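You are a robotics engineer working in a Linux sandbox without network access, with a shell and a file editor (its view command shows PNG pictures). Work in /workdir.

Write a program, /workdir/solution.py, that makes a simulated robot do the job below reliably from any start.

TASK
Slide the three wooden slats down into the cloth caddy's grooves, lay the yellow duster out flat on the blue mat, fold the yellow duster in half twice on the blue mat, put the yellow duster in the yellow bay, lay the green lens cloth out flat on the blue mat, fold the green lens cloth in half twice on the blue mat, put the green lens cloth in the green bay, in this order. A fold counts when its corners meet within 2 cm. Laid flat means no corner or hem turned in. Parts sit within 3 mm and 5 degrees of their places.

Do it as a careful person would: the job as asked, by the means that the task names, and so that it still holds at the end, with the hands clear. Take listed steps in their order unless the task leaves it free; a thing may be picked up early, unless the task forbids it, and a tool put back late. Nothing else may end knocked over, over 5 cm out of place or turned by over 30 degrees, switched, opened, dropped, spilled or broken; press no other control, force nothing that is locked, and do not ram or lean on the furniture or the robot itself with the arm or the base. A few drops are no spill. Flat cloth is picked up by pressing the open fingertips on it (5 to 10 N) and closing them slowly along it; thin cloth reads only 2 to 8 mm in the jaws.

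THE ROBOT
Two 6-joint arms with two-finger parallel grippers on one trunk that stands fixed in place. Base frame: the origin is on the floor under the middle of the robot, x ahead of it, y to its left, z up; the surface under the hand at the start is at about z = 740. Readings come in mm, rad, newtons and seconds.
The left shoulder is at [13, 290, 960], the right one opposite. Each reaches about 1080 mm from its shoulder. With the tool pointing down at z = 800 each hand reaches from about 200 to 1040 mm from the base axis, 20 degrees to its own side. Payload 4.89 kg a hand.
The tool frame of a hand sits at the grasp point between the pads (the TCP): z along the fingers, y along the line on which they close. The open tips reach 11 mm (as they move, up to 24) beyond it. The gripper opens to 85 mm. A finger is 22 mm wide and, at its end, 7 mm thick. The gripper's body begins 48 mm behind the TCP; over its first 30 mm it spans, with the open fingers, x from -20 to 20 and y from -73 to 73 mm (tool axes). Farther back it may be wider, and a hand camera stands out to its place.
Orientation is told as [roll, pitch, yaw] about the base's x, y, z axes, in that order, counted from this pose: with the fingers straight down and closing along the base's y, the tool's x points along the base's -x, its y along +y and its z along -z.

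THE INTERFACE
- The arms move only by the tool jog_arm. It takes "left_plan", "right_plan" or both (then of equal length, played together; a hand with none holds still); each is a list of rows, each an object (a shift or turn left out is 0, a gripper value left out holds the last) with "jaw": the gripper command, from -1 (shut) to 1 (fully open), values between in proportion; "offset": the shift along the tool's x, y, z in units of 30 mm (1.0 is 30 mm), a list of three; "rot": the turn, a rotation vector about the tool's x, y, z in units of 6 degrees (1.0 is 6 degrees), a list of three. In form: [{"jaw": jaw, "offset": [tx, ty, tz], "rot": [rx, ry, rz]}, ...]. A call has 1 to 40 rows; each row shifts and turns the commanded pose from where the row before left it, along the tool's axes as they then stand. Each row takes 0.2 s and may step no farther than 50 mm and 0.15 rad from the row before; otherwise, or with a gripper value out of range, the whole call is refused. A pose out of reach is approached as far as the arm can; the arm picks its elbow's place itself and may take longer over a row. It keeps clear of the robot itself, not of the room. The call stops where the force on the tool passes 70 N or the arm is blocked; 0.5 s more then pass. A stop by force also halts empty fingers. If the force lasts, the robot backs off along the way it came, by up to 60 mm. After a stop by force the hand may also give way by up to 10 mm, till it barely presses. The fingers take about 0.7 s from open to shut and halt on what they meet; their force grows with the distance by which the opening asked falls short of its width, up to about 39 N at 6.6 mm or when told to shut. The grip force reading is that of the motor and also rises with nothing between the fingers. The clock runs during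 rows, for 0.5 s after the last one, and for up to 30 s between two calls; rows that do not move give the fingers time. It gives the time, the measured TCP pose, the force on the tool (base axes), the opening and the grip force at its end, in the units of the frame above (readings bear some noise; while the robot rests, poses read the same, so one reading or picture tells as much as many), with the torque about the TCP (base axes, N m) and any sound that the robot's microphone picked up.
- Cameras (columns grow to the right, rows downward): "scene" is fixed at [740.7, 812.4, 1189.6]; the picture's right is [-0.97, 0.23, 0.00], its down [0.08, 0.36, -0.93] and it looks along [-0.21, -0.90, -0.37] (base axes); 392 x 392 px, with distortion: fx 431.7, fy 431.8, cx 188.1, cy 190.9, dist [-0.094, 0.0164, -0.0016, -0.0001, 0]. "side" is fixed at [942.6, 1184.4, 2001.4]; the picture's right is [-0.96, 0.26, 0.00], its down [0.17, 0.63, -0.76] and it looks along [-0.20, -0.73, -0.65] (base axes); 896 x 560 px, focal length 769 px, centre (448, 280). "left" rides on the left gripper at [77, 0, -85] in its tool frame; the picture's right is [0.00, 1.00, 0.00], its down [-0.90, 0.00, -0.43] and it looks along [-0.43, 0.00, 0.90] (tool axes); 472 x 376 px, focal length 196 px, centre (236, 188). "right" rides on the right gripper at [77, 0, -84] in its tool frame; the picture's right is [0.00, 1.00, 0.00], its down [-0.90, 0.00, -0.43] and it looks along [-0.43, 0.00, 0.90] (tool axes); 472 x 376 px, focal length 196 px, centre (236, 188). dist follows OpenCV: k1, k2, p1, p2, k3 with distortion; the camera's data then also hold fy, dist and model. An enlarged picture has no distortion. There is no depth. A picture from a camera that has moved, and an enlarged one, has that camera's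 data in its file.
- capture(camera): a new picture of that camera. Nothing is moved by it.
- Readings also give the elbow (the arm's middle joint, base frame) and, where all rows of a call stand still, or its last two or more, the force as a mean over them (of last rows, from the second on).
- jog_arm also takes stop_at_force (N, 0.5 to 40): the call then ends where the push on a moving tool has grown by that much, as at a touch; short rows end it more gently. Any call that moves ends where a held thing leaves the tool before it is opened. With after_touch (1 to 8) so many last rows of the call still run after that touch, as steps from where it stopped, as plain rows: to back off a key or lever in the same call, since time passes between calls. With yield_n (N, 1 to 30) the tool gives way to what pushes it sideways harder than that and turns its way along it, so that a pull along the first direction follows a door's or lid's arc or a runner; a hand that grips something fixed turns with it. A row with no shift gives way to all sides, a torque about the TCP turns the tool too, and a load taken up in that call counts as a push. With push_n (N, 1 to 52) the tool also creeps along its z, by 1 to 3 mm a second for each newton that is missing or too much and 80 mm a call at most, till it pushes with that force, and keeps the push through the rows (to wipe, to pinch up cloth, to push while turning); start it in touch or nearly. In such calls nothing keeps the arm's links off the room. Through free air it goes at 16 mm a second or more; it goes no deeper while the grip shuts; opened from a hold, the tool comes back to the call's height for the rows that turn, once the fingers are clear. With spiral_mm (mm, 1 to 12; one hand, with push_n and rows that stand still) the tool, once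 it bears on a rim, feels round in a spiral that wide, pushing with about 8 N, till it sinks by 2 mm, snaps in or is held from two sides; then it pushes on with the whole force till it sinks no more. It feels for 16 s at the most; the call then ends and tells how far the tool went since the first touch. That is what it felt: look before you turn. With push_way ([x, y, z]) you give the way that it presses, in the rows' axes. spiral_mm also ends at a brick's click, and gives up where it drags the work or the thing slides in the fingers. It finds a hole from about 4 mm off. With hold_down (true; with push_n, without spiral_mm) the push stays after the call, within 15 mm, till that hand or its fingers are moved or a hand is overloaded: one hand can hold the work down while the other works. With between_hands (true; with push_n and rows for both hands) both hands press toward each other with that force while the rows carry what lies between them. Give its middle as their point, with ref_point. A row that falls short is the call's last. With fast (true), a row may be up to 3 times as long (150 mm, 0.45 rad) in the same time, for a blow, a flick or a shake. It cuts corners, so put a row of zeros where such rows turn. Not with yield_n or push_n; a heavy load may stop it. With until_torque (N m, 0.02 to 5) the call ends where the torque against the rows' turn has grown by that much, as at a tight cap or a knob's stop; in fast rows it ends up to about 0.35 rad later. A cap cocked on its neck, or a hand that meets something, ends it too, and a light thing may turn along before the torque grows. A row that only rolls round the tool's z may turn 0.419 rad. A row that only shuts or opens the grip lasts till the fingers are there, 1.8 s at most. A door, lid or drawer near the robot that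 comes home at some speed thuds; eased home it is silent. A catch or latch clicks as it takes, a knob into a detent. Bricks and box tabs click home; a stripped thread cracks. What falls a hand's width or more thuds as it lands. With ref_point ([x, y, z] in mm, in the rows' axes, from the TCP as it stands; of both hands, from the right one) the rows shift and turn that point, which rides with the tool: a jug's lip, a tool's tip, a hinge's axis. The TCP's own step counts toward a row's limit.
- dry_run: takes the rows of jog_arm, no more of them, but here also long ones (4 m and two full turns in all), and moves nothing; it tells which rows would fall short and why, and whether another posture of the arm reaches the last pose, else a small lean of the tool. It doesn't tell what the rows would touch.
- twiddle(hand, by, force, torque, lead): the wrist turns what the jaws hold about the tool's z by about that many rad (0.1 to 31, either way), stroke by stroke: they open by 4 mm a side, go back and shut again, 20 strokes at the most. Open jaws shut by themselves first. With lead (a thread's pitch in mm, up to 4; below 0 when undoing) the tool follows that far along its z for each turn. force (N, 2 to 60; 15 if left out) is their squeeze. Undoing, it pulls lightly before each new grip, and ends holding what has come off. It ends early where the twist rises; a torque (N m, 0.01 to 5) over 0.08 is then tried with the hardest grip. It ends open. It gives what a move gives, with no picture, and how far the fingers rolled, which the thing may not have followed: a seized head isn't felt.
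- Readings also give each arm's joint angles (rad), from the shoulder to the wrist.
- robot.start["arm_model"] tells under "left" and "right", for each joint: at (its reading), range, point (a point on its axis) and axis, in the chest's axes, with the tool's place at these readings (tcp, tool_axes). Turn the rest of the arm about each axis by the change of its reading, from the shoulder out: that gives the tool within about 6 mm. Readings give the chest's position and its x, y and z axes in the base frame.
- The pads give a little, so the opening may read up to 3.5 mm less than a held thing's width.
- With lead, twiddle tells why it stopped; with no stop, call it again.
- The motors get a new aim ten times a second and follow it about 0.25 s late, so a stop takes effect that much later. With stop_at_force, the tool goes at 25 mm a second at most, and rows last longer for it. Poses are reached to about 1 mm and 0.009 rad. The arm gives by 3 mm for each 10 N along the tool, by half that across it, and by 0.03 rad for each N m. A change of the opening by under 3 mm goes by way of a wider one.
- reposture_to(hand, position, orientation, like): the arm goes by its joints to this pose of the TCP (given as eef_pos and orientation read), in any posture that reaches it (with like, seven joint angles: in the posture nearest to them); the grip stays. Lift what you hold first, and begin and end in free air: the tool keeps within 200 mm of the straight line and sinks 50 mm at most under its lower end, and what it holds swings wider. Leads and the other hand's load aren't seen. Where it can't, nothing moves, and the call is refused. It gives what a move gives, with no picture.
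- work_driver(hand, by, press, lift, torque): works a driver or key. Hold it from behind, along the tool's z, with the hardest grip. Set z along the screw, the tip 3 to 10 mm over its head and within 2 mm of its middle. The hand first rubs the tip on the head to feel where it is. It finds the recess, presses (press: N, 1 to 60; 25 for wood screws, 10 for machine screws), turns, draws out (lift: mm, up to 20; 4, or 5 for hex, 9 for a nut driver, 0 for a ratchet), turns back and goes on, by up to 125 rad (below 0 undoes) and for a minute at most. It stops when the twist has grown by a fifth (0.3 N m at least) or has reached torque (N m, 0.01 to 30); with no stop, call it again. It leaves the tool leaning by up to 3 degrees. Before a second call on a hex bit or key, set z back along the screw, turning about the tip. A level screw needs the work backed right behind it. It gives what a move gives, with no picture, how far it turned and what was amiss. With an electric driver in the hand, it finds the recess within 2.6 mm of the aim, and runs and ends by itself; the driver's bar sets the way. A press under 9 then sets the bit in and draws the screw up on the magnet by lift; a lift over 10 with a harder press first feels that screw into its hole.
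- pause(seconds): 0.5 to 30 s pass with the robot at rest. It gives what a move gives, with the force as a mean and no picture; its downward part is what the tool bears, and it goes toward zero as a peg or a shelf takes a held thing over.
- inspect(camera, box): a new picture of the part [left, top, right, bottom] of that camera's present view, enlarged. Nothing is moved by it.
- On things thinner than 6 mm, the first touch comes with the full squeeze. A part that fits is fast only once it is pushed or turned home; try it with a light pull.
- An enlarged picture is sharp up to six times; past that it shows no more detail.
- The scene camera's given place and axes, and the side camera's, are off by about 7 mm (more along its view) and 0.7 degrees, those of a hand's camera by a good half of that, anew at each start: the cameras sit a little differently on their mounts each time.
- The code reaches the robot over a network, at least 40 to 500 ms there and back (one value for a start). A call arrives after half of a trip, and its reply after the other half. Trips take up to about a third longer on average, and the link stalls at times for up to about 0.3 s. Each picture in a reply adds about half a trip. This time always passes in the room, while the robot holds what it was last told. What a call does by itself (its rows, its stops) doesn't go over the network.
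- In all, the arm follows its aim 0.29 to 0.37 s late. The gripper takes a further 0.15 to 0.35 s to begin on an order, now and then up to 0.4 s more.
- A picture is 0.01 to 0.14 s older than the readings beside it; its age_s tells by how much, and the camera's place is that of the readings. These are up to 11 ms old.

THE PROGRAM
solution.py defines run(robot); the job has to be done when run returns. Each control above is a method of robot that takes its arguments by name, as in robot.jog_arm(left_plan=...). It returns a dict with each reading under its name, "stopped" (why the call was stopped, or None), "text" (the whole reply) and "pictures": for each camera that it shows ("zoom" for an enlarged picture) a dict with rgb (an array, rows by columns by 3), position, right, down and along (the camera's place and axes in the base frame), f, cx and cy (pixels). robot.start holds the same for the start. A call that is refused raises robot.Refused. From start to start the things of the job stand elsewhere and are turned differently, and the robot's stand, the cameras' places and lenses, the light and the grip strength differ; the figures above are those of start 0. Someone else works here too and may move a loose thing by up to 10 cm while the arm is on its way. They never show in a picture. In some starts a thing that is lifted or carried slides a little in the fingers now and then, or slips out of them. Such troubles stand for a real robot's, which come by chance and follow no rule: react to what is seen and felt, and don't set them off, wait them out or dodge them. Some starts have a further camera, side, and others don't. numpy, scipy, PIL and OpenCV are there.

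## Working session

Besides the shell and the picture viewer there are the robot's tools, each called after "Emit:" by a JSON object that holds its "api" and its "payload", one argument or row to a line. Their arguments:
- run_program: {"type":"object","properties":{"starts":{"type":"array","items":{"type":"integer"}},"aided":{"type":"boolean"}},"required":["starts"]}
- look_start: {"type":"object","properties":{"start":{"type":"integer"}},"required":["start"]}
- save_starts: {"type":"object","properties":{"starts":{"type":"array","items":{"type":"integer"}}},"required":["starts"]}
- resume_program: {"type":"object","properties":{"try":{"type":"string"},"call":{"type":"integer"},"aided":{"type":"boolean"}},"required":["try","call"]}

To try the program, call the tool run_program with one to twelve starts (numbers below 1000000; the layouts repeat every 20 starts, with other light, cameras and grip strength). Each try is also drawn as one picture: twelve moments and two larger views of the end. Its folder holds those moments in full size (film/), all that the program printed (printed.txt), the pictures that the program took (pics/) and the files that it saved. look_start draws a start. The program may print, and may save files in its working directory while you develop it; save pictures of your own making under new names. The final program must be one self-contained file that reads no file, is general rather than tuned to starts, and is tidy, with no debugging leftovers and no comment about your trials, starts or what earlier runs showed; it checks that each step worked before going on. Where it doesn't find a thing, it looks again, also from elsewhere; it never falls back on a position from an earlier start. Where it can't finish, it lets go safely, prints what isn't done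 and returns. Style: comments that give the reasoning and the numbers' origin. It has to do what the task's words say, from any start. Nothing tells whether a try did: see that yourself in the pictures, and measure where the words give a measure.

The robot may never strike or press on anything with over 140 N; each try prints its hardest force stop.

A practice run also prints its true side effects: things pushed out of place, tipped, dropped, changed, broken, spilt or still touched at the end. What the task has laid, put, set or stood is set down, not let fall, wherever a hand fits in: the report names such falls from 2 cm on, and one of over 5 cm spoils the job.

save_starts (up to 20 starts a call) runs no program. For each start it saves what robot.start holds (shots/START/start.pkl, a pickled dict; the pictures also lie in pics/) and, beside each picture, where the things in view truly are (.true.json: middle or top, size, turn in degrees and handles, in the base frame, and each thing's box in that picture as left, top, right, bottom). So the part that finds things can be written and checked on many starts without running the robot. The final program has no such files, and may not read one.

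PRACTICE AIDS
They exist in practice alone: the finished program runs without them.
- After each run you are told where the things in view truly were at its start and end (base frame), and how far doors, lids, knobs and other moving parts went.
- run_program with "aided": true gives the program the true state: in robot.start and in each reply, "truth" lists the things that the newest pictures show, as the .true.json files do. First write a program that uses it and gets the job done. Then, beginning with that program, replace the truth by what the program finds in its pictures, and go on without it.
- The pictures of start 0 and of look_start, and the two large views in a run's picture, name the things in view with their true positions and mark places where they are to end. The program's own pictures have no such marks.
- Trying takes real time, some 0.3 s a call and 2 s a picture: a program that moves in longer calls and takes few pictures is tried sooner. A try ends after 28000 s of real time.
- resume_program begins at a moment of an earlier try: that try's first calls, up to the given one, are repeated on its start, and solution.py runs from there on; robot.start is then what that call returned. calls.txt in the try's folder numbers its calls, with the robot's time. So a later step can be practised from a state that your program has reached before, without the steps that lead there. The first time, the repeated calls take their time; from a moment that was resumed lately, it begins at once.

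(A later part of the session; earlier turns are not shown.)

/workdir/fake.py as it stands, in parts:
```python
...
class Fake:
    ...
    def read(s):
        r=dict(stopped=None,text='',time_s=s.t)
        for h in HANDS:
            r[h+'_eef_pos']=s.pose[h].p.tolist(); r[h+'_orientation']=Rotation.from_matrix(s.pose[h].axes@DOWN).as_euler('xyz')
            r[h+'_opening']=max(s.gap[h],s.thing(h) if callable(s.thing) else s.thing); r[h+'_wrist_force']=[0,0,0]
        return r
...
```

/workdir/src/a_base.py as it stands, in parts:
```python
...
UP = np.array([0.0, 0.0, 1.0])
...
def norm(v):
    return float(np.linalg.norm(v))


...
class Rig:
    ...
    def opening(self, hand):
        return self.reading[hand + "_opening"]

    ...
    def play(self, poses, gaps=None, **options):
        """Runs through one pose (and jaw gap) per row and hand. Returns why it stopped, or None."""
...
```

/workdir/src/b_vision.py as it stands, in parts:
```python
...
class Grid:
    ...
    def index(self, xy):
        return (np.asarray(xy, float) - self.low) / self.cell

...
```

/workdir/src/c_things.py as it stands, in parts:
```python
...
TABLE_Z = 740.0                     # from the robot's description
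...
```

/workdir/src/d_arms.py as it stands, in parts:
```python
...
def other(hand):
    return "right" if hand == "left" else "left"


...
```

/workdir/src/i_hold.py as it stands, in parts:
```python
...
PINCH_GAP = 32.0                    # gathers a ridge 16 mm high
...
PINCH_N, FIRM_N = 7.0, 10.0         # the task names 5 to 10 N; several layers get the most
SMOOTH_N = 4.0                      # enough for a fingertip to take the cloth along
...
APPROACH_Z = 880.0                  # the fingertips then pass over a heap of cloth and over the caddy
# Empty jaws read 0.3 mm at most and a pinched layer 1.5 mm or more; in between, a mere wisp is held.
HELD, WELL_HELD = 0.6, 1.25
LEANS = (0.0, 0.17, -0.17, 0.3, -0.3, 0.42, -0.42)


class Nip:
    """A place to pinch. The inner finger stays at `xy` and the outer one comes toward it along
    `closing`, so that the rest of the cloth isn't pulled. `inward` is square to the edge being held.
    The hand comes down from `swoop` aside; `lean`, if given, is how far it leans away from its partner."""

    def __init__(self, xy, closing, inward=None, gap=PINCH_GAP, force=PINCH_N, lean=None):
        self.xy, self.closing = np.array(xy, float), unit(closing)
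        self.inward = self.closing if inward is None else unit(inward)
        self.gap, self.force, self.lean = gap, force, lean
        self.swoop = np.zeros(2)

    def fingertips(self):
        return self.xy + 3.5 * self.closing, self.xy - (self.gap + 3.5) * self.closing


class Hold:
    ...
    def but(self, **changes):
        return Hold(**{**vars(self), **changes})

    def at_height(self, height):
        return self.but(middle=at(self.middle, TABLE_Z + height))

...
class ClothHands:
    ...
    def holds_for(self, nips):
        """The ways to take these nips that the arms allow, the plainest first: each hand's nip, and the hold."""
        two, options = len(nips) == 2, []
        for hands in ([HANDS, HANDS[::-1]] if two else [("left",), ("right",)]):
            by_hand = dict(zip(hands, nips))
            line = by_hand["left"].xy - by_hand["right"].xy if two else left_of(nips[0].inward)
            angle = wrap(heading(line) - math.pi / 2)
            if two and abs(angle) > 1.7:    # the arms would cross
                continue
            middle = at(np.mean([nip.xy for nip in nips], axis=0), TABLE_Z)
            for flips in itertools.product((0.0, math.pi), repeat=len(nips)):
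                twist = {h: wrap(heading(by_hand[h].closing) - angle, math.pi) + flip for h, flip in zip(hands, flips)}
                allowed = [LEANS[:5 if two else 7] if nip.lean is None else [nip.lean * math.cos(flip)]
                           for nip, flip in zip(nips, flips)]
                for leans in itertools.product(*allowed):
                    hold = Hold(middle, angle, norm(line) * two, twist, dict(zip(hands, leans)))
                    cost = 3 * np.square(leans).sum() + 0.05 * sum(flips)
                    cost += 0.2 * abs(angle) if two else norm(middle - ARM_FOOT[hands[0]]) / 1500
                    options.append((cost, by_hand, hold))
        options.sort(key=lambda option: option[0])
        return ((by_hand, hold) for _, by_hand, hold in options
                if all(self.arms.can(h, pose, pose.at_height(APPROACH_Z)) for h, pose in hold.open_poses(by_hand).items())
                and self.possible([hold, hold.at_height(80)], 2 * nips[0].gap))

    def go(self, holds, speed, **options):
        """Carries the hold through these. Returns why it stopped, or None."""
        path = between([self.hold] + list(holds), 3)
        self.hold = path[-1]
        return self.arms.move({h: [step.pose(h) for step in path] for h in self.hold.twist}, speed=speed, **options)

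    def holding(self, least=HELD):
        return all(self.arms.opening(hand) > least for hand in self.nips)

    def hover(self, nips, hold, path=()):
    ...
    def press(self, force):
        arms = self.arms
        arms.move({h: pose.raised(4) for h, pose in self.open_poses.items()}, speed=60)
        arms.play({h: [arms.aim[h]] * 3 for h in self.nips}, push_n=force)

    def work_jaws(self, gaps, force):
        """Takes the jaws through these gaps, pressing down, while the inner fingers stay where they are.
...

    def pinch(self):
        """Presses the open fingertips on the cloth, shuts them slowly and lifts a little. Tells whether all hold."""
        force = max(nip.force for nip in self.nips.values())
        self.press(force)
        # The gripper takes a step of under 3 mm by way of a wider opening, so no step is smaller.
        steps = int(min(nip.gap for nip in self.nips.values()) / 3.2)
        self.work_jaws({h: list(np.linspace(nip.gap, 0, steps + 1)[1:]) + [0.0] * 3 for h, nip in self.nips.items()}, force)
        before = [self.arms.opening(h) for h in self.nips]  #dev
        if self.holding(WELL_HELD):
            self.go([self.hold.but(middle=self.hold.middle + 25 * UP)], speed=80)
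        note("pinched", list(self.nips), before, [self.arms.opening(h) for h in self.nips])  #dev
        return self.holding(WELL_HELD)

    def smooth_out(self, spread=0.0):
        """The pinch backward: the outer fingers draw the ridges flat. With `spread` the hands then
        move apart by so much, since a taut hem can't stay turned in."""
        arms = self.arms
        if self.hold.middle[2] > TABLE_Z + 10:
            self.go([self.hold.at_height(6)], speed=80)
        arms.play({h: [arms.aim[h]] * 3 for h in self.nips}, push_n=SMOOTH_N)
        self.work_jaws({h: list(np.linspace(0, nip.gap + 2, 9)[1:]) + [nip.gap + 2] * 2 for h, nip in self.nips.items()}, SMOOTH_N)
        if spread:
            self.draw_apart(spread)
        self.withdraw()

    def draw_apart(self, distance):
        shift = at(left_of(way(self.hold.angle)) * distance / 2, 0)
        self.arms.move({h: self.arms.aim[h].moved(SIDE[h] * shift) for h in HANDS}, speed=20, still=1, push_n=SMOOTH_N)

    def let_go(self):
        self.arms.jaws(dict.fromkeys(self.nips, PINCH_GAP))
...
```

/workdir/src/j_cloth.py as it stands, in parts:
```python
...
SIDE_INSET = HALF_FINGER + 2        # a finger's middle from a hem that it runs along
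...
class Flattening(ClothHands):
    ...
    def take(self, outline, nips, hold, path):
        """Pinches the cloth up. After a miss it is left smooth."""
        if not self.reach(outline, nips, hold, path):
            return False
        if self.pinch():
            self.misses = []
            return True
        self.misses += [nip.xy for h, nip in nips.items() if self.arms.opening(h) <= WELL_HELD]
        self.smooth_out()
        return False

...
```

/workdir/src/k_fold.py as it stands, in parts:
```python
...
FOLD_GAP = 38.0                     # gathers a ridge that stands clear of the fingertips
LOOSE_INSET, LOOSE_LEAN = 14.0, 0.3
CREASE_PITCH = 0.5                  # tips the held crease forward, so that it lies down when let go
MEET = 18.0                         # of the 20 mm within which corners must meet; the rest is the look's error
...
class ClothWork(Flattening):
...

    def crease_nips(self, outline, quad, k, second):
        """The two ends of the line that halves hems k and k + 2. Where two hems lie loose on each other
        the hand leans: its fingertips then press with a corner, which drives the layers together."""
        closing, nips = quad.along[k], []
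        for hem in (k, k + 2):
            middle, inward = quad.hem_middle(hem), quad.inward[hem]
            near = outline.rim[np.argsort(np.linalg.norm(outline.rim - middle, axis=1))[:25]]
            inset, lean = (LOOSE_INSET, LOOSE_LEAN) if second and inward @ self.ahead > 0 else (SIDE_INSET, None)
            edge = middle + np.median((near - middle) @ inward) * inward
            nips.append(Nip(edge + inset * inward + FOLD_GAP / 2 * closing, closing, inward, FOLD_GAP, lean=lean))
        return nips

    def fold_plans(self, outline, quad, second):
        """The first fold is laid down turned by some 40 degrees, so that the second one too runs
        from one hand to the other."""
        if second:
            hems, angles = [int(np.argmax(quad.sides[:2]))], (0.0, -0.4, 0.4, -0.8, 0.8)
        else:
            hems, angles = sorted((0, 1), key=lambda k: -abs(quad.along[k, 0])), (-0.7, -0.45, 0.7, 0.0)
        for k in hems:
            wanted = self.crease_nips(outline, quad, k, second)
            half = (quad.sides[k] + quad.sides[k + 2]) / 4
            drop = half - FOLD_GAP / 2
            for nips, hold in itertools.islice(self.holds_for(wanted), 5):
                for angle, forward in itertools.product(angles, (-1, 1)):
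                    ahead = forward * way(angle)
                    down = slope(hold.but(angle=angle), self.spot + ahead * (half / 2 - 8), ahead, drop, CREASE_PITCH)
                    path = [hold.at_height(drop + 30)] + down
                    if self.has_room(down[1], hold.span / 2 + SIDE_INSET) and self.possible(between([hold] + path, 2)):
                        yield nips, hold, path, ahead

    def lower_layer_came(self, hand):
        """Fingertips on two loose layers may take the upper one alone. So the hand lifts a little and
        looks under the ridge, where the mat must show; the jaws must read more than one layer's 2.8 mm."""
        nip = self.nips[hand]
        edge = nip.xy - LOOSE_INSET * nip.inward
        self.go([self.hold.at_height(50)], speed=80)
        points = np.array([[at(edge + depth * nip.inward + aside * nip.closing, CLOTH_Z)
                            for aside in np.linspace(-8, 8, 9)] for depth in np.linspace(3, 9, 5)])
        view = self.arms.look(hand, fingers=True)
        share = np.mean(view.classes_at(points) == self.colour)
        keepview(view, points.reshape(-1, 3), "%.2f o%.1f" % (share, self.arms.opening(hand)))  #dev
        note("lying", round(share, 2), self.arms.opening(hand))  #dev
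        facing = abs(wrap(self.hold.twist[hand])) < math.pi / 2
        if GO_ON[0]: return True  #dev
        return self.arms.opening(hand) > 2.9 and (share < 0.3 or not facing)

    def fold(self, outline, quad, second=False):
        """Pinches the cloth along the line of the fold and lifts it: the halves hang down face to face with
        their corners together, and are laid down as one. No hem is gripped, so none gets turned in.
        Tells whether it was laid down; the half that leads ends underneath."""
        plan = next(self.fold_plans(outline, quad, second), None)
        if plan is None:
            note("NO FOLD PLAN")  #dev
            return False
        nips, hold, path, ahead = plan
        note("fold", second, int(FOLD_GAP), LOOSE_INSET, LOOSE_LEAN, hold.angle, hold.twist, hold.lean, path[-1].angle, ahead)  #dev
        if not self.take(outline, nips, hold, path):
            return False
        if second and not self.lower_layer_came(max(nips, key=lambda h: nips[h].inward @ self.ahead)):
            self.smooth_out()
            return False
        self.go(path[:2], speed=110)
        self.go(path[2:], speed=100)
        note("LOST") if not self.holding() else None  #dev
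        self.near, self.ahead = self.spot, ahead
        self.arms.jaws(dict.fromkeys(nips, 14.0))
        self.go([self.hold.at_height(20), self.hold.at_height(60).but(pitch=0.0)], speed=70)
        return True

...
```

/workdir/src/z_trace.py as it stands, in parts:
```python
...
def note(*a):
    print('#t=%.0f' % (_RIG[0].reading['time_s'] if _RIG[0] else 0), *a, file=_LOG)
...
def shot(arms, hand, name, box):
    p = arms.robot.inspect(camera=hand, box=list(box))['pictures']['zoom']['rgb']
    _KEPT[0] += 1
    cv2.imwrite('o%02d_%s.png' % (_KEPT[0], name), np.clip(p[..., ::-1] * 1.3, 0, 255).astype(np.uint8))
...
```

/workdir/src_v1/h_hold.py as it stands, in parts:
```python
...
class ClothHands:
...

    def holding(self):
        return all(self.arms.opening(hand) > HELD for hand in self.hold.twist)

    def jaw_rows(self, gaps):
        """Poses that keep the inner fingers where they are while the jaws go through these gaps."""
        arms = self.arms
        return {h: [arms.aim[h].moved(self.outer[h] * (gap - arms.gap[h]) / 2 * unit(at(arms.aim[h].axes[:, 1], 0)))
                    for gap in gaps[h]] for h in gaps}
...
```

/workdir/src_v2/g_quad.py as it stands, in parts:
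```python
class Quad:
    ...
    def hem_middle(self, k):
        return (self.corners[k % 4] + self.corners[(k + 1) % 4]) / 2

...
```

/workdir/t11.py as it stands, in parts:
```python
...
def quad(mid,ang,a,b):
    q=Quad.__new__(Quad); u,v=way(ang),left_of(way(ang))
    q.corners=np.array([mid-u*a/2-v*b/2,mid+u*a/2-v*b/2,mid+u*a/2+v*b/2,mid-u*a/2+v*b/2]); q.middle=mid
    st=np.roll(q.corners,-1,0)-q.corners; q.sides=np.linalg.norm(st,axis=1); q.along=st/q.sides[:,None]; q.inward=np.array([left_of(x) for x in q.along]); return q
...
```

View /workdir/v/m.png

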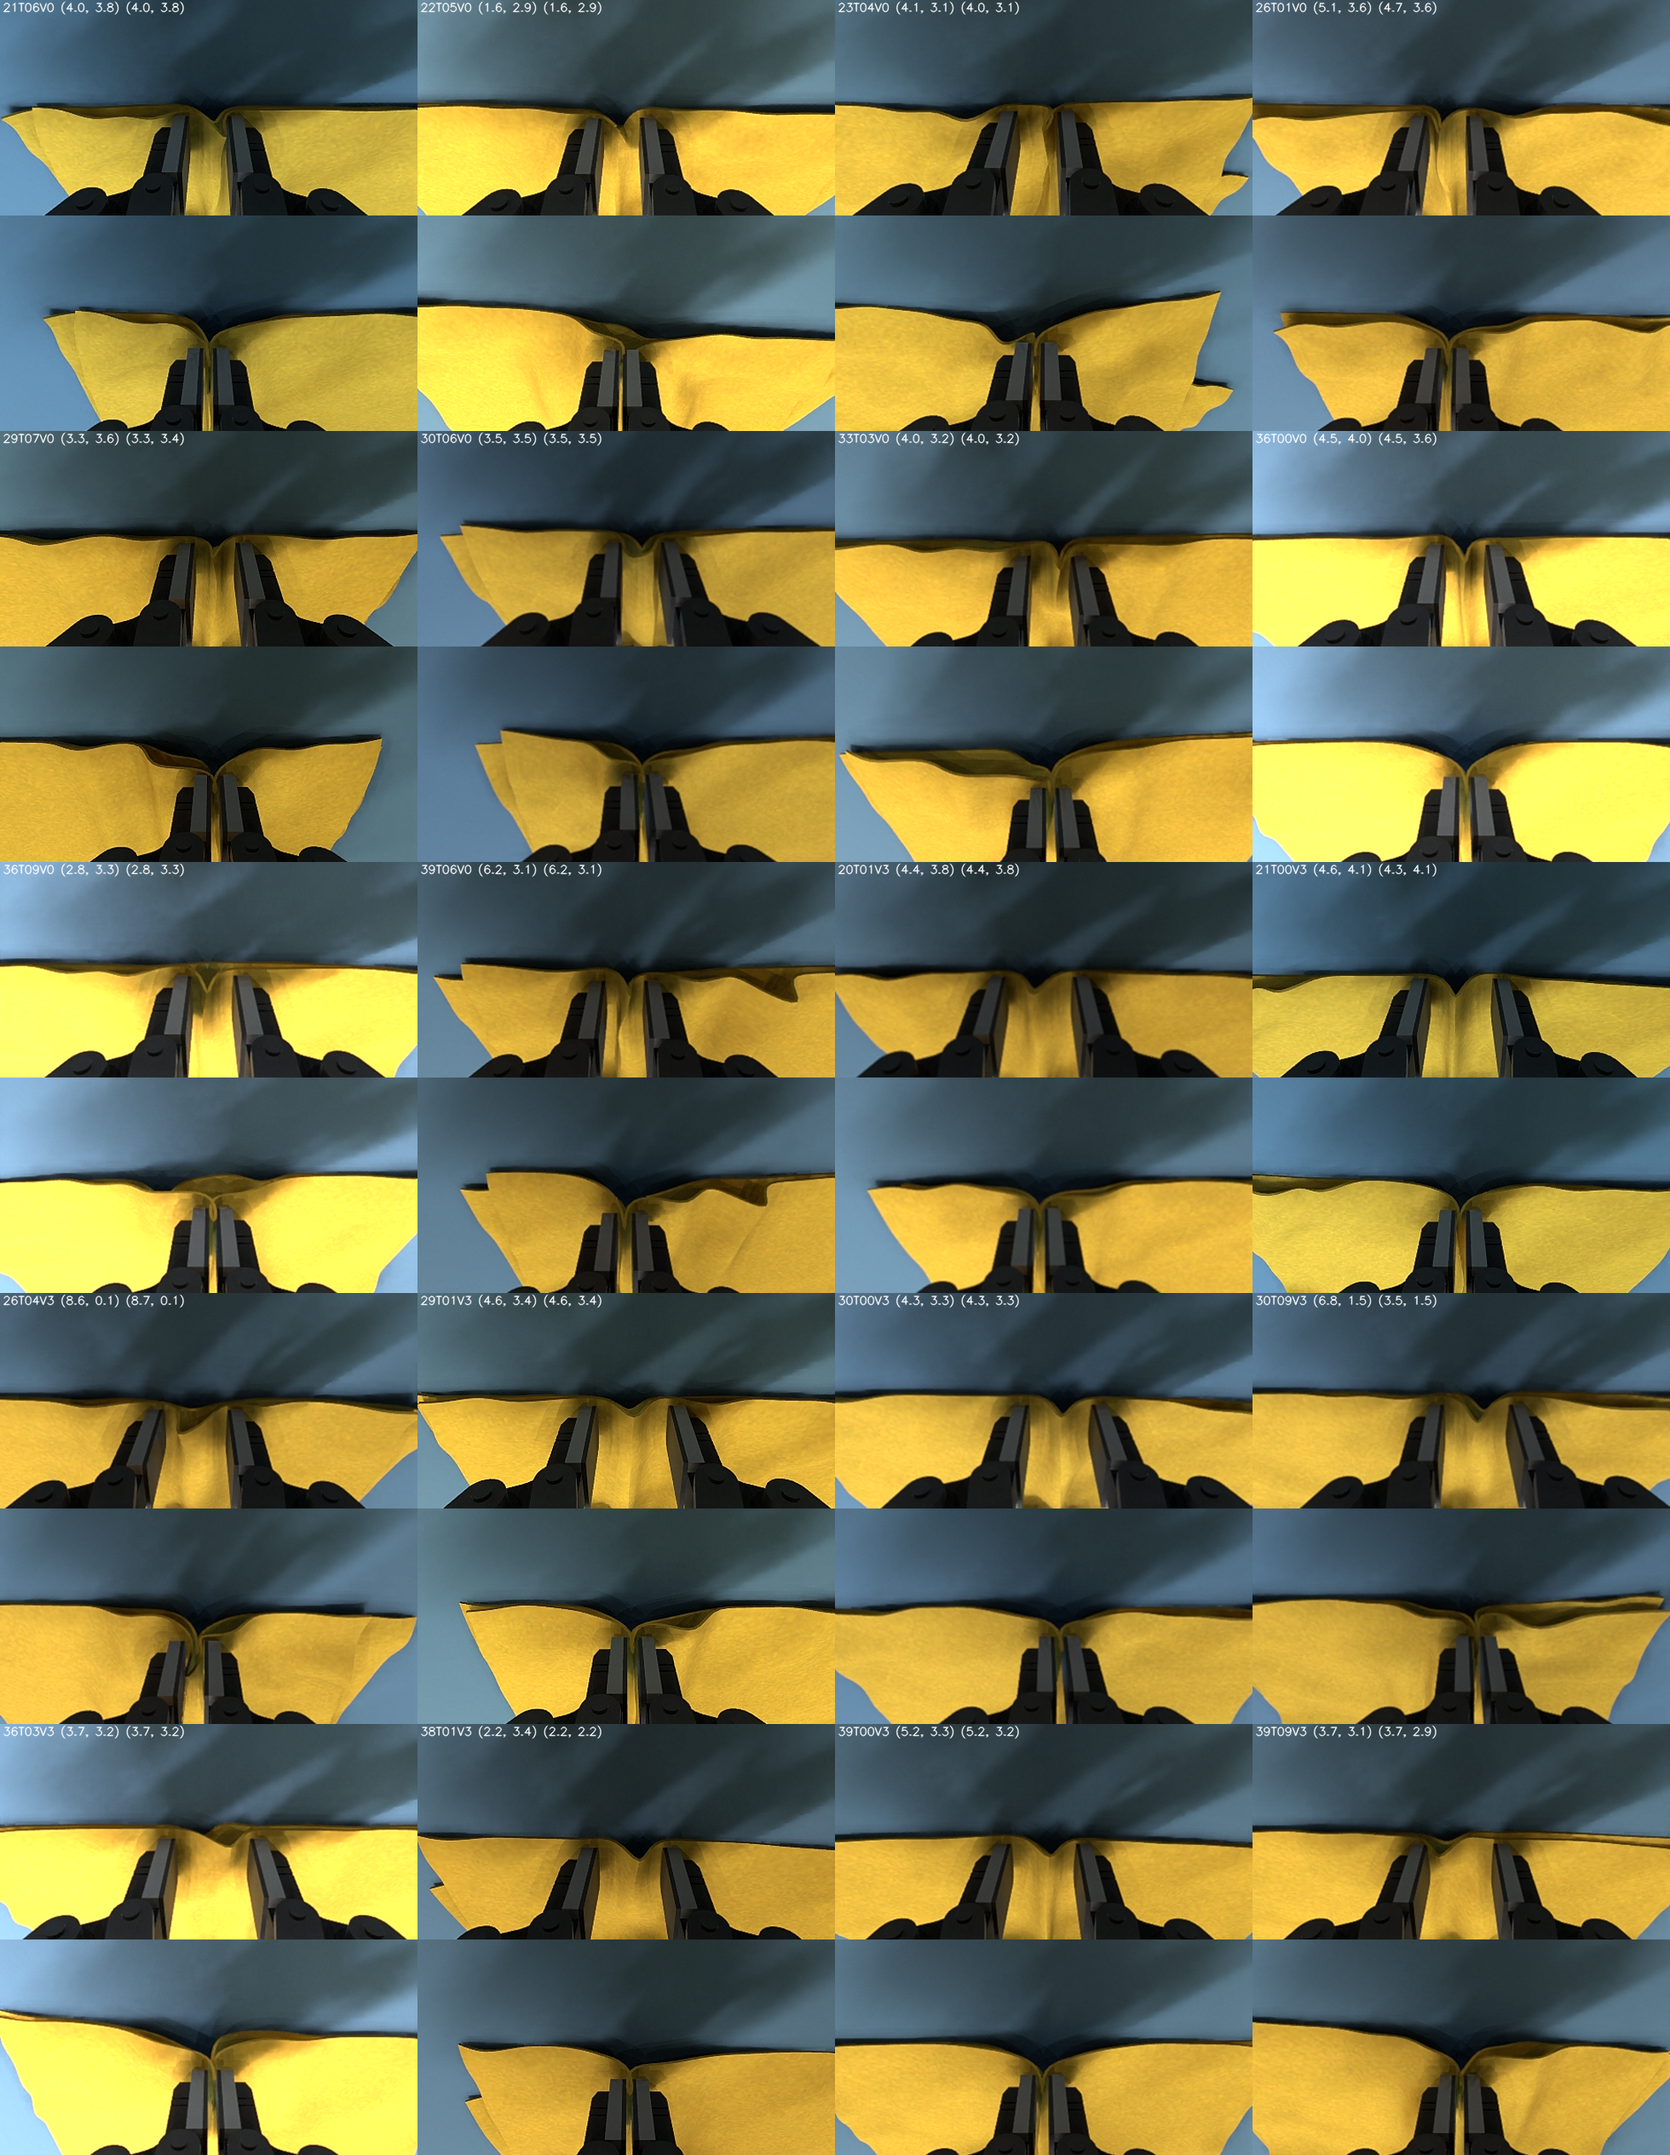

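```bash
cd /workdir; python3 ev.py 036 | cut -c1-130; python3 - <<'E'
p='src/i_hold.py'; s=open(p).read()
s=s.replace('''    The hand comes down from `swoop` aside; `lean`, if given, is how far it leans away from its partner."""

    def __init__(self, xy, closing, inward=None, gap=PINCH_GAP, force=PINCH_N, lean=None):
''','''    The hand comes down from `swoop` aside. A nip is `loose` where two hems lie free on each other."""

    def __init__(self, xy, closing, inward=None, gap=PINCH_GAP, force=PINCH_N, loose=False):
''')
s=s.replace('''        self.gap, self.force, self.lean = gap, force, lean
''','''        self.gap, self.force, self.loose = gap, force, loose
''')
s=s.replace('''# Empty jaws read 0.3 mm at most and a pinched layer 1.5 mm or more; in between, a mere wisp is held.
HELD, WELL_HELD = 0.6, 1.25
LEANS = (0.0, 0.17, -0.17, 0.3, -0.3, 0.42, -0.42)
''','''# Empty jaws read 0.3 mm at most and a pinched layer 1.5 to 2.8 mm; in between, a mere wisp is held.
HELD, ONE_LAYER, TWO_LAYERS = 0.6, 1.25, 2.85
LEANS = (0.0, 0.17, -0.17, 0.3, -0.3, 0.42, -0.42)
LOOSE_LEAN = 0.3                    # on loose hems the fingertips press with a corner, at the very edge
''')
s=s.replace('''                allowed = [LEANS[:5 if two else 7] if nip.lean is None else [nip.lean * math.cos(flip)]
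''','''                allowed = [[LOOSE_LEAN * math.cos(flip)] if nip.loose else LEANS[:5 if two else 7]
''')
s=s.replace('''    def holding(self, least=HELD):
        return all(self.arms.opening(hand) > least for hand in self.nips)
''','''    def holding(self):
        return all(self.arms.opening(hand) > HELD for hand in self.nips)

    def missed(self):
        """The nips at which the jaws hold less than they should."""
        return [nip for h, nip in self.nips.items() if self.arms.opening(h) < (TWO_LAYERS if nip.loose else ONE_LAYER)]
''')
a=s.index('    def pinch(self):'); b=s.index('        if spread:')
s=s[:a]+'''    def pinch(self):
        """Presses the open fingertips on the cloth, shuts them slowly and lifts a little. Tells whether all hold.
        Fingertips drag only the upper of two loose layers. That hand lags by two rows, so that the ridge which
        its partner raises, where the layers are joined, has brought the lower one up by then."""
        force = max(nip.force for nip in self.nips.values())
        self.press(force)
        # The gripper takes a step of under 3 mm by way of a wider opening, so no step is smaller.
        steps = int(min(nip.gap for nip in self.nips.values()) / 3.2)
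        lag = {h: 2 * nip.loose for h, nip in self.nips.items()}
        rows = np.arange(1, steps + max(lag.values()) + 4)
        self.work_jaws({h: list(np.interp(rows - lag[h], (0, steps), (nip.gap, 0))) for h, nip in self.nips.items()}, force)
        before = [self.arms.opening(h) for h in self.nips]  #dev
        if not self.missed():
            self.go([self.hold.but(middle=self.hold.middle + 20 * UP)], speed=60)
        note("pinched", list(self.nips), before, [self.arms.opening(h) for h in self.nips])  #dev
        [shot(self.arms, h, "up", (96, 140, 376, 260)) for h, nip in self.nips.items() if nip.loose]  #dev
        return not self.missed()

    def smooth_out(self, spread=0.0):
        """The pinch backward: the outer fingers draw the ridges flat, going farther where a lift has drawn
        more cloth in. With `spread` the hands then move apart by so much, since a taut hem can't stay turned in."""
        arms = self.arms
        lifted = self.hold.middle[2] > TABLE_Z + 10
        if lifted:
            self.go([self.hold.at_height(5)], speed=60)
        arms.play({h: [arms.aim[h]] * 3 for h in self.nips}, push_n=SMOOTH_N)
        rows = np.arange(1, 11)
        self.work_jaws({h: list(np.interp(rows, (0, 8), (0, nip.gap + (12 if lifted else 2))))
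                        for h, nip in self.nips.items()}, SMOOTH_N)
'''+s[b:]
s=s.replace('''        arms.play({h: [arms.aim[h]] * 3 for h in self.nips}, push_n=force)
''','''        # A lighter push creeps down more slowly.
        arms.play({h: [arms.aim[h]] * (3 if force >= PINCH_N else 5) for h in self.nips}, push_n=force)
''')
open(p,'w').write(s)

p='src/j_cloth.py'; s=open(p).read()
s=s.replace("[nip.xy for h, nip in nips.items() if self.arms.opening(h) <= WELL_HELD]","[nip.xy for nip in self.missed()]")
open(p,'w').write(s)

p='src/k_fold.py'; s=open(p).read()
s=s.replace("LOOSE_INSET, LOOSE_LEAN = 14.0, 0.3\n","")
a=s.index('    def crease_nips'); b=s.index('    def fold_plans')
s=s[:a]+'''    def crease_nips(self, outline, quad, k, second):
        """The two ends of the line that halves hems k and k + 2. Two layers are pressed lightly, since
        the harder they are pressed, the more the mat holds the lower one back."""
        closing, nips = quad.along[k], []
        for hem in (k, k + 2):
            middle, inward = quad.hem_middle(hem), quad.inward[hem]
            near = outline.rim[np.argsort(np.linalg.norm(outline.rim - middle, axis=1))[:25]]
            loose = second and bool(inward @ self.ahead > 0)
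            place = middle + (np.median((near - middle) @ inward) + SIDE_INSET + loose) * inward
            nips.append(Nip(place + FOLD_GAP / 2 * closing, closing, inward, FOLD_GAP, SMOOTH_N if second else PINCH_N, loose))
        return nips

'''+s[b:]
a=s.index('    def lower_layer_came'); b=s.index('    def fold(self')
s=s[:a]+s[b:]
s=s.replace('''        if second and not self.lower_layer_came(max(nips, key=lambda h: nips[h].inward @ self.ahead)):
            self.smooth_out()
            return False
''','')
s=s.replace("int(FOLD_GAP), LOOSE_INSET, LOOSE_LEAN,","int(FOLD_GAP),")
open(p,'w').write(s)
E
grep -n "press(" src/[a-k]*.py; grep -n "WELL_HELD\|\.lean\b" src/[a-k]*.py | cut -c1-170
```

```text
036_start20 
   [130]35|85|94|v76|98|v72^15v77x76|98^10100|v85|100^11100 FLAT | F1:4  F1:1  F1:4 ~ F1:2  F1:4  F1:6 ~ F1:6  F1:2 ~
036_start21 
   [137]33x33|51|62|98^1199^1599|v82|99 FLAT | F1:7  F1:4  F1:4 ~ F1:8  F1:5  F1:3 ~ F1:8  F1:5  F1:6  F1:4 ~ F1:10 
036_start22 
   [175]36|86|v82|99~100 FLAT | F1:5  F1:5  F1:11 ~ F1:28 ~ F1:18  F1:9 ~ F1:12  F1:8 ~ F1:16 ~ F1:16  F1:17 ~ F1:21 ~ F1:20  F1:1
036_start23 
   [136]35|80|88|v69|77|98 FLAT | F1:29  F1:64 ~ F1:32 ~ F1:34  F1:36 ~ F1:42 ~ F1:42  F1:53 ~ F1:50 ~ F1:40  F1:44 ~ F1:41 ~ F1:4
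036_start26 
   [159]35|84|87|v67^15v67^22v69|100 FLAT | F1:3  F1:7  F1:6 ~ F1:3  F1:6  F1:32 ~ F1:11 ~ F1:11  F1:14 ~ F1:23 ~ F1:13  F1:7 
036_start29 
   [149]35|82|97^12100 FLAT | F1:5  F1:4 ~ F1:3  F1:14 ~ F1:7 ~ F1:6  F1:1  F1:4 ~ F1:6  F1:1 ~ F1:6  F1:3  F1:0 ~ F1:5  F1:4  F1:
036_start30 
   [133]34|94^894|v76^8v76|98 FLAT | F1:7  F1:3  F1:0 ~ F1:5  F1:2  F1:9 ~ F1:8  F1:7  F1:6  F1:5 ~ F1:11  F1:9 ~ F1:11  F1:3 ~ F1
036_start33 
   [159]35|84|98^21100|v82^19v82|99 FLAT | F1:3  F1:2  F1:17 ~ F1:5 ~ F1:7  F1:2 ~ F1:3  F1:1 ~ F1:8  F1:7 ~ F1:10  F1:11 ~
036_start36 
   [150]35|80|100 FLAT | F1:2  F1:3  F1:1 ~ F1:4  F1:1  F1:3 ~ F1:6  F1:2 ~ F1:4  F1:4  F1:13 ~ F1:8 ~ F1:5  F1:2  F1:12 ~ F1:15 ~
036_start37 
   [248]39|73|88|v62^13v63|97^1297~99~99^1099|v75^13v78|98|v82|99 FLAT |
036_start38 
   [122]35|84|99 FLAT | F1:31  F1:34 ~ F1:35 ~ F1:28  F1:38 ~ F1:38 ~ F1:31  F1:35 ~ F1:32 ~ F1:29  F1:29 ~ F1:31 ~ F1:27  F1:48 ~
036_start39 
   [133]38|71|100 FLAT | F1:4  F1:0  F1:28 ~ F1:25 ~ F1:5  F1:5  F1:11 ~ F1:7  F1:15 ~ F1:18 ~ F1:15  F1:5  F1:8 ~ F1:6 ~ F1:6  F1
src/exp23.py:19:    w.press(force); arms.play({h: [arms.aim[h]] * 2 for h in nips}, push_n=force)
src/i_hold.py:149:    def press(self, force):
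src/i_hold.py:171:        self.press(force)
src/j_cloth.py:224:            self.press(SMOOTH_N)
src/j_cloth.py:242:        self.press(2)
src/exp23.py:15:        if nip.lean is None and LOOSE_LEAN < .1: nip.lean = .42
src/i_hold.py:39:        self.twist, self.lean, self.pitch = twist, lean, pitch
src/i_hold.py:56:        axes = tool_axes(camera + math.pi, self.lean[hand] * way(camera))
src/j_cloth.py:157:                          lean=hold.lean if two else dict.fromkeys(nips, 0.0))
src/j_cloth.py:181:        note("lay", face_down, hold.angle, hold.twist, hold.lean, path[2].angle, path[2].pitch)  #dev
src/j_cloth.py:238:        note("tip out", k, round(crease), round(outline.unevenness(quad.corners[k] + (crease + 8) * inward, 12), 1), hold and hold.lean)  #dev
src/k_fold.py:70:        note("fold", second, int(FOLD_GAP), hold.angle, hold.twist, hold.lean, path[-1].angle, ahead)  #dev
src/k_fold.py:122:        holds = sorted(self.holds_for([nip]), key=lambda pair: (max(map(abs, pair[1].lean.values())) > 0.2, "left" in pair[0]))
src/k_fold.py:147:        note("stow", hold.angle, hold.twist, hold.lean, path[-1].angle, path[-1].lean)  #dev
```

```bash
cd /workdir; ls; ls src; wc -l src/[a-k]_*.py src/z_*.py; cat mk.sh
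```

```text
__pycache__
dev.py
ears.py
ev.py
f2.py
f2s.py
fake.py
last.sh
lc.sh
lg.sh
lint.py
log.txt
mk.sh
mont.py
pics
probe.pkl
runs
shots
solution.py
src
src_v1
src_v2
src_v3
src_v4
src_v5
src_v6
start0
stats.py
t1.py
t10.py
t11.py
t12.py
t13.py
t14.py
t15.py
t16.py
t17.py
t18.py
t19.py
t2.py
t20.py
t21.py
t22.py
t23.py
t3.py
t4.py
t5.py
t6.py
t7.py
t8.py
t9.py
v
a_base.py
b_vision.py
c_things.py
d_arms.py
e_site.py
exp15.py
exp16.py
exp17.py
exp18.py
exp19.py
exp20.py
exp21.py
exp22.py
exp23.py
f_slat_sight.py
g_slat_work.py
h_outline.py
i_hold.py
j_cloth.py
k_fold.py
old
z_trace.py
   220 src/a_base.py
   169 src/b_vision.py
   116 src/c_things.py
   171 src/d_arms.py
    97 src/e_site.py
   196 src/f_slat_sight.py
   353 src/g_slat_work.py
   166 src/h_outline.py
   221 src/i_hold.py
   292 src/j_cloth.py
   265 src/k_fold.py
    93 src/z_trace.py
  2359 total
#!/bin/bash
# ./mk.sh expN : dev build; ./mk.sh final : stripped build
cd /workdir/src
if [ "$1" = final ]; then cat [a-k]_*.py | grep -v '#dev$' > ../solution.py
else cat [a-k]_*.py z_trace.py $1.py > ../solution.py; fi
cd ..; python3 -m py_compile solution.py && python3 lint.py
```

```bash
cd /workdir; cat src/k_fold.py
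```

```text
# ---------------------------------------------------------------- folding and putting away

FOLD_GAP = 38.0                     # gathers a ridge that stands clear of the fingertips
CREASE_PITCH = 0.5                  # tips the held crease forward, so that it lies down when let go
MEET = 18.0                         # of the 20 mm within which corners must meet; the rest is the look's error
STOW_INSET = 30.0                   # this much of a packet's edge is clamped: more lets a layer slide out
STOW_PITCH = -0.12                  # keeps the outer finger on the mat, under the lowest layer


def is_folded(outline, quad, folds):
    """Whether an outline is that of a cloth folded so often, with its corners together. Corners that
    miss each other across a fold add half of that to the width; along a fold they add all of it.
    A packet's outline can be right while a layer is turned back, which shows as shading inside it."""
    short, long = sorted((quad.sides[0::2], quad.sides[1::2]), key=np.mean)
    across = np.abs(2 * short - CLOTH_SIDE).max()
    along = max(long.max() - CLOTH_SIDE, 0.0) if folds == 1 else np.abs(2 * long - CLOTH_SIDE).max()
    rumpled = np.sum(outline.shading[outline.depth > 14] > 2.0) if folds == 2 else 0
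    note("folded", folds, quad.sides, quad.corner_gaps, quad.hem_gaps, round(quad.excess), round(quad.skew), rumpled, "miss", round(math.hypot(across, along)))  #dev
    return (math.hypot(across, along) < MEET and long.min() > CLOTH_SIDE / folds - 16 and rumpled < 900
            and quad.corner_gaps.max() < 11 and quad.hem_gaps.max() < 11 and quad.excess < 7)


class ClothWork(Flattening):
    """The whole job for one cloth."""

    fold_misses = 0

    def crease_nips(self, outline, quad, k, second):
        """The two ends of the line that halves hems k and k + 2. Two layers are pressed lightly, since
        the harder they are pressed, the more the mat holds the lower one back."""
        closing, nips = quad.along[k], []
        for hem in (k, k + 2):
            middle, inward = quad.hem_middle(hem), quad.inward[hem]
            near = outline.rim[np.argsort(np.linalg.norm(outline.rim - middle, axis=1))[:25]]
            loose = second and bool(inward @ self.ahead > 0)
            place = middle + (np.median((near - middle) @ inward) + SIDE_INSET + loose) * inward
            nips.append(Nip(place + FOLD_GAP / 2 * closing, closing, inward, FOLD_GAP, SMOOTH_N if second else PINCH_N, loose))
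        return nips

    def fold_plans(self, outline, quad, second):
        """The first fold is laid down turned by some 40 degrees, so that the second one too runs
        from one hand to the other."""
        if second:
            hems, angles = [int(np.argmax(quad.sides[:2]))], (0.0, -0.4, 0.4, -0.8, 0.8)
        else:
            hems, angles = sorted((0, 1), key=lambda k: -abs(quad.along[k, 0])), (-0.7, -0.45, 0.7, 0.0)
        for k in hems:
            wanted = self.crease_nips(outline, quad, k, second)
            half = (quad.sides[k] + quad.sides[k + 2]) / 4
            drop = half - FOLD_GAP / 2
            for nips, hold in itertools.islice(self.holds_for(wanted), 5):
                for angle, forward in itertools.product(angles, (-1, 1)):
                    ahead = forward * way(angle)
                    down = slope(hold.but(angle=angle), self.spot + ahead * (half / 2 - 8), ahead, drop, CREASE_PITCH)
                    path = [hold.at_height(drop + 30)] + down
                    if self.has_room(down[1], hold.span / 2 + SIDE_INSET) and self.possible(between([hold] + path, 2)):
                        yield nips, hold, path, ahead

    def fold(self, outline, quad, second=False):
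        """Pinches the cloth along the line of the fold and lifts it: the halves hang down face to face with
        their corners together, and are laid down as one. No hem is gripped, so none gets turned in.
        Tells whether it was laid down; the half that leads ends underneath."""
        plan = next(self.fold_plans(outline, quad, second), None)
        if plan is None:
            note("NO FOLD PLAN")  #dev
            return False
        nips, hold, path, ahead = plan
        note("fold", second, int(FOLD_GAP), hold.angle, hold.twist, hold.lean, path[-1].angle, ahead)  #dev
        if not self.take(outline, nips, hold, path):
            return False
        self.go(path[:2], speed=110)
        self.go(path[2:], speed=100)
        note("LOST") if not self.holding() else None  #dev
        self.near, self.ahead = self.spot, ahead
        self.arms.jaws(dict.fromkeys(nips, 14.0))
        self.go([self.hold.at_height(20), self.hold.at_height(60).but(pitch=0.0)], speed=70)
        return True

    def open_out(self, outline, quad):
        """Undoes a poor fold: a light pinch well inside the loose corners takes the top layer alone."""
        k = quad.hem_toward(-self.ahead)
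        nips = [Nip(tip + 25 * along + 58 * quad.inward[k], quad.inward[k], force=5.0) for tip, along in quad.ends(k)]
        note("OPEN OUT")  #dev
        self.hang_and_lay(outline, [(nips, CLOTH_SIDE - 40), (nips[:1], 1.3 * CLOTH_SIDE)])

    def fold_twice(self, outline, quad):
        """Folds the flat cloth. Returns the look at the packet, or None if it must be laid out again."""
        if not self.fold(outline, quad):
            self.fold_misses += 1
            if self.fold_misses % 3 == 0:
                self.turn_over(*self.look(), False)
            return None
        outline, quad = self.look()
        for _ in range(3):
            if not is_folded(outline, quad, 1):
                break
            laid = self.fold(outline, quad, second=True)
            outline, quad = self.look()
            if laid:
                if is_folded(outline, quad, 2):
                    return outline, quad
                break
        self.open_out(outline, quad)
        return None

    def stow_plans(self, quad):
        """By the middle of the last crease, which holds all layers together: the outer finger comes along
        the mat and shoves the edge up against the inner one. Hanging, the layers splay, and lowered straight
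        into the bay they would land apart. So the packet trails in over a long wall, which draws them out."""
        caddy = self.site.caddy
        bay = caddy.bay(self.colour)
        k = quad.hem_toward(self.ahead)
        nip = Nip(quad.hem_middle(k) + STOW_INSET * quad.inward[k], quad.inward[k], gap=STOW_INSET + 8, force=FIRM_N)
        length = (quad.sides[k - 1] + quad.sides[k - 3]) / 2
        drop, wall = length - STOW_INSET + 8, -CADDY_WIDE / 2
        # Forth from the bay's middle, and height over its floor; the wall's top is at 36.
        stages = ((wall - 95, drop + 70), (wall - 90, drop + 25), (wall - 75, drop + 2), (wall, 60),
                  (wall / 2, 34), (0, 16), (length / 2 - STOW_INSET + 4, 10))
        ways = sorted((caddy.across, -caddy.across), key=lambda ahead: ahead @ (self.spot - bay))
        holds = sorted(self.holds_for([nip]), key=lambda pair: (max(map(abs, pair[1].lean.values())) > 0.2, "left" in pair[0]))
        for ahead, (nips, hold), lean, turns in itertools.product(ways, holds, (0.0, 0.1, -0.1), (0, 1, -1)):
            angle = hold.angle + wrap(heading(-ahead) - hold.angle) + 2 * math.pi * turns
            turned = hold.but(angle=angle, lean=dict.fromkeys(nips, lean))
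            path = [hold.at_height(drop + 74)]
            path += [turned.but(middle=at(bay + ahead * forth, FLOOR_Z + height)) for forth, height in stages]
            path[-1] = path[-1].but(pitch=-0.18)
            if self.possible(between([hold] + path, 3), gap=18):
                yield nips, hold.but(pitch=STOW_PITCH), path, ahead, drop

    def bay_points(self, half, cell):
        caddy = self.site.caddy
        steps = np.arange(-half, half + 1, cell)
        xy = caddy.bay(self.colour) + steps[:, None, None] * caddy.along + steps[None, :, None] * caddy.across
        return np.dstack([xy, np.full(xy.shape[:2], FLOOR_Z)])

    def carry_to_bay(self, outline, quad):
        """Tells whether the packet was let go in its bay."""
        caddy = self.site.caddy
        self.site.see_caddy((caddy.bay(self.colour) - caddy.middle) @ caddy.along, 300, (self.colour,))
        plan = next(self.stow_plans(quad), None)
        if plan is None:
            raise Trouble("no hand reaches both it and its bay")
        nips, hold, path, ahead, drop = plan
        hand, = nips
        note("stow", hold.angle, hold.twist, hold.lean, path[-1].angle, path[-1].lean)  #dev
        if not self.take(outline, nips, hold, path):
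            return False
        spy(self.arms, "scene", self.hold.middle, 70, "grip")  #dev
        self.go(path[:2], speed=130)
        spy(self.arms, "scene", path[1].middle - UP * 70, 130, "carry")  #dev
        # Liner and cloth have one colour; any other below the hand means that the caddy was moved.
        label = self.arms.look(hand).classes_at(self.bay_points(60, 10))
        over_bay = np.mean(np.isin(label, (self.colour, UNSEEN, OTHER))) > 0.8
        note("over bay", np.bincount(label.ravel(), minlength=7), self.arms.opening(hand))  #dev
        if over_bay:
            self.go(path[2:], speed=80)
            spy(self.arms, "scene", path[-1].middle - at(ahead * 40, 0), 130, "laid")  #dev
        else:
            ahead = self.ahead
            self.go(path[:1] + slope(hold, hold.middle[:2], ahead, drop), speed=100)
        held = self.holding()
        self.arms.jaws({hand: 18.0})
        # Going on a little, the inner finger lays the edge flat that was shoved up.
        self.go([self.hold.but(middle=self.hold.middle + at(ahead * forth, up))
                 for forth, up in ((6, 4), (18, 18), (18, 70))], speed=60)
        self.near, self.ahead = self.near if held else None, ahead
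        return over_bay and held

    def lies_in_bay(self):
        """Its outline must still be a packet's. The edge that was held keeps a dent and a bulge; in the
        rest, a layer that is turned back shows as a sharp edge."""
        caddy = self.site.caddy
        bay = caddy.bay(self.colour)
        view = self.arms.look_at(at(bay, FLOOR_Z), 330, ("right",))
        outline = outline_in_bay(view, self.colour, caddy)
        keepview(view, np.zeros((0, 3)), "", "bay")  #dev
        dump(dict(view=vars(view), caddy=(caddy.middle, caddy.angle), colour=self.colour, ahead=self.ahead))  #dev
        if outline is None:
            return False
        quad = Quad(outline)
        k = quad.hem_toward(self.ahead)
        loose = (outline.depth > 12) & ((outline.grid.points(0)[..., :2] - quad.hem_middle(k)) @ quad.inward[k] > 45)
        edges = np.sum(outline.shading[loose] > 4.0)
        share = outline.area / (CLOTH_SIDE / 2) ** 2
        beyond = np.abs((outline.rim - bay) @ np.array([caddy.along, caddy.across]).T).max() - BAY / 2
        note("IN BAY", round(beyond), round(share, 2), edges, *(np.roll(a, -k).round() for a in (quad.sides, quad.corner_gaps, quad.hem_gaps)), round(quad.skew), true_cloth(self.colour))  #dev
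        return (beyond < 8 and 0.87 < share < 1.15 and edges < 400 and quad.corner_gaps.max() < 20
                and np.delete(quad.hem_gaps, k).max() < 18 and quad.skew < 14)

    def fetch_from_bay(self):
        """Takes a cloth that came undone in its bay back to the work place."""
        caddy = self.site.caddy
        for aside in (0, 25, -25):
            nip = Nip(caddy.bay(self.colour) + aside * caddy.along + 22 * caddy.across, caddy.across, gap=44.0, force=FIRM_N)
            plans = ((nips, hold, self.lay_path(nips, hold, CLOTH_SIDE, False)) for nips, hold in self.holds_for([nip]))
            nips, hold, plan = next((plan for plan in plans if plan[2] is not None), (None,) * 3)
            note("FETCH", plan is not None)  #dev
            if plan is not None:
                self.hover(nips, hold.at_height(CADDY_FLOOR + 12), plan[0])
                got = self.pinch()
                if got:
                    self.go(plan[0], speed=130)
                self.let_go()
                if got:
                    self.near = self.spot
                    return
        self.near = None

    def stow(self, outline, quad):
        """Tells whether the packet lies in its bay, folded as it was."""
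        for _ in range(3):
            if self.carry_to_bay(outline, quad):
                if self.lies_in_bay():
                    return True
                break
            if self.near is None:
                break
            outline, quad = self.look()
            if not is_folded(outline, quad, 2):
                self.open_out(outline, quad)
                return False
        else:
            return False
        self.fetch_from_bay()
        return False

    def run(self):
        """Whatever goes wrong on the way, the cloth is laid out again and the steps are taken in order."""
        for tries_left in (2, 1, 0):
            try:
                while True:
                    packet = self.fold_twice(*self.lay_flat())
                    if packet and self.stow(*packet):
                        return
            except Trouble as trouble:  #dev
                note("TROUBLE", trouble)  #dev
                if not tries_left:  #dev
                    raise  #dev
                self.arms.clear_hands()  #dev
                self.near = None  #dev
            except Trouble:
                if not tries_left:
                    raise
                self.arms.clear_hands()
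                self.near = None


def run(robot):
    arms = Arms(robot)
    site = Site(arms)
    steps = [("the slats", SlatWork(site)), ("the yellow duster", ClothWork(site, YELLOW)),
             ("the green lens cloth", ClothWork(site, GREEN))]
    try:
        site.locate()
        while steps:
            steps[0][1].run()
            print("Done:", steps.pop(0)[0])
    except Trouble as trouble:
        print(f"Not done: {', '.join(name for name, _ in steps)} ({trouble})")
    try:
        arms.clear_hands()
    except Trouble as trouble:
        print(f"The hands aren't back in their places ({trouble})")
```

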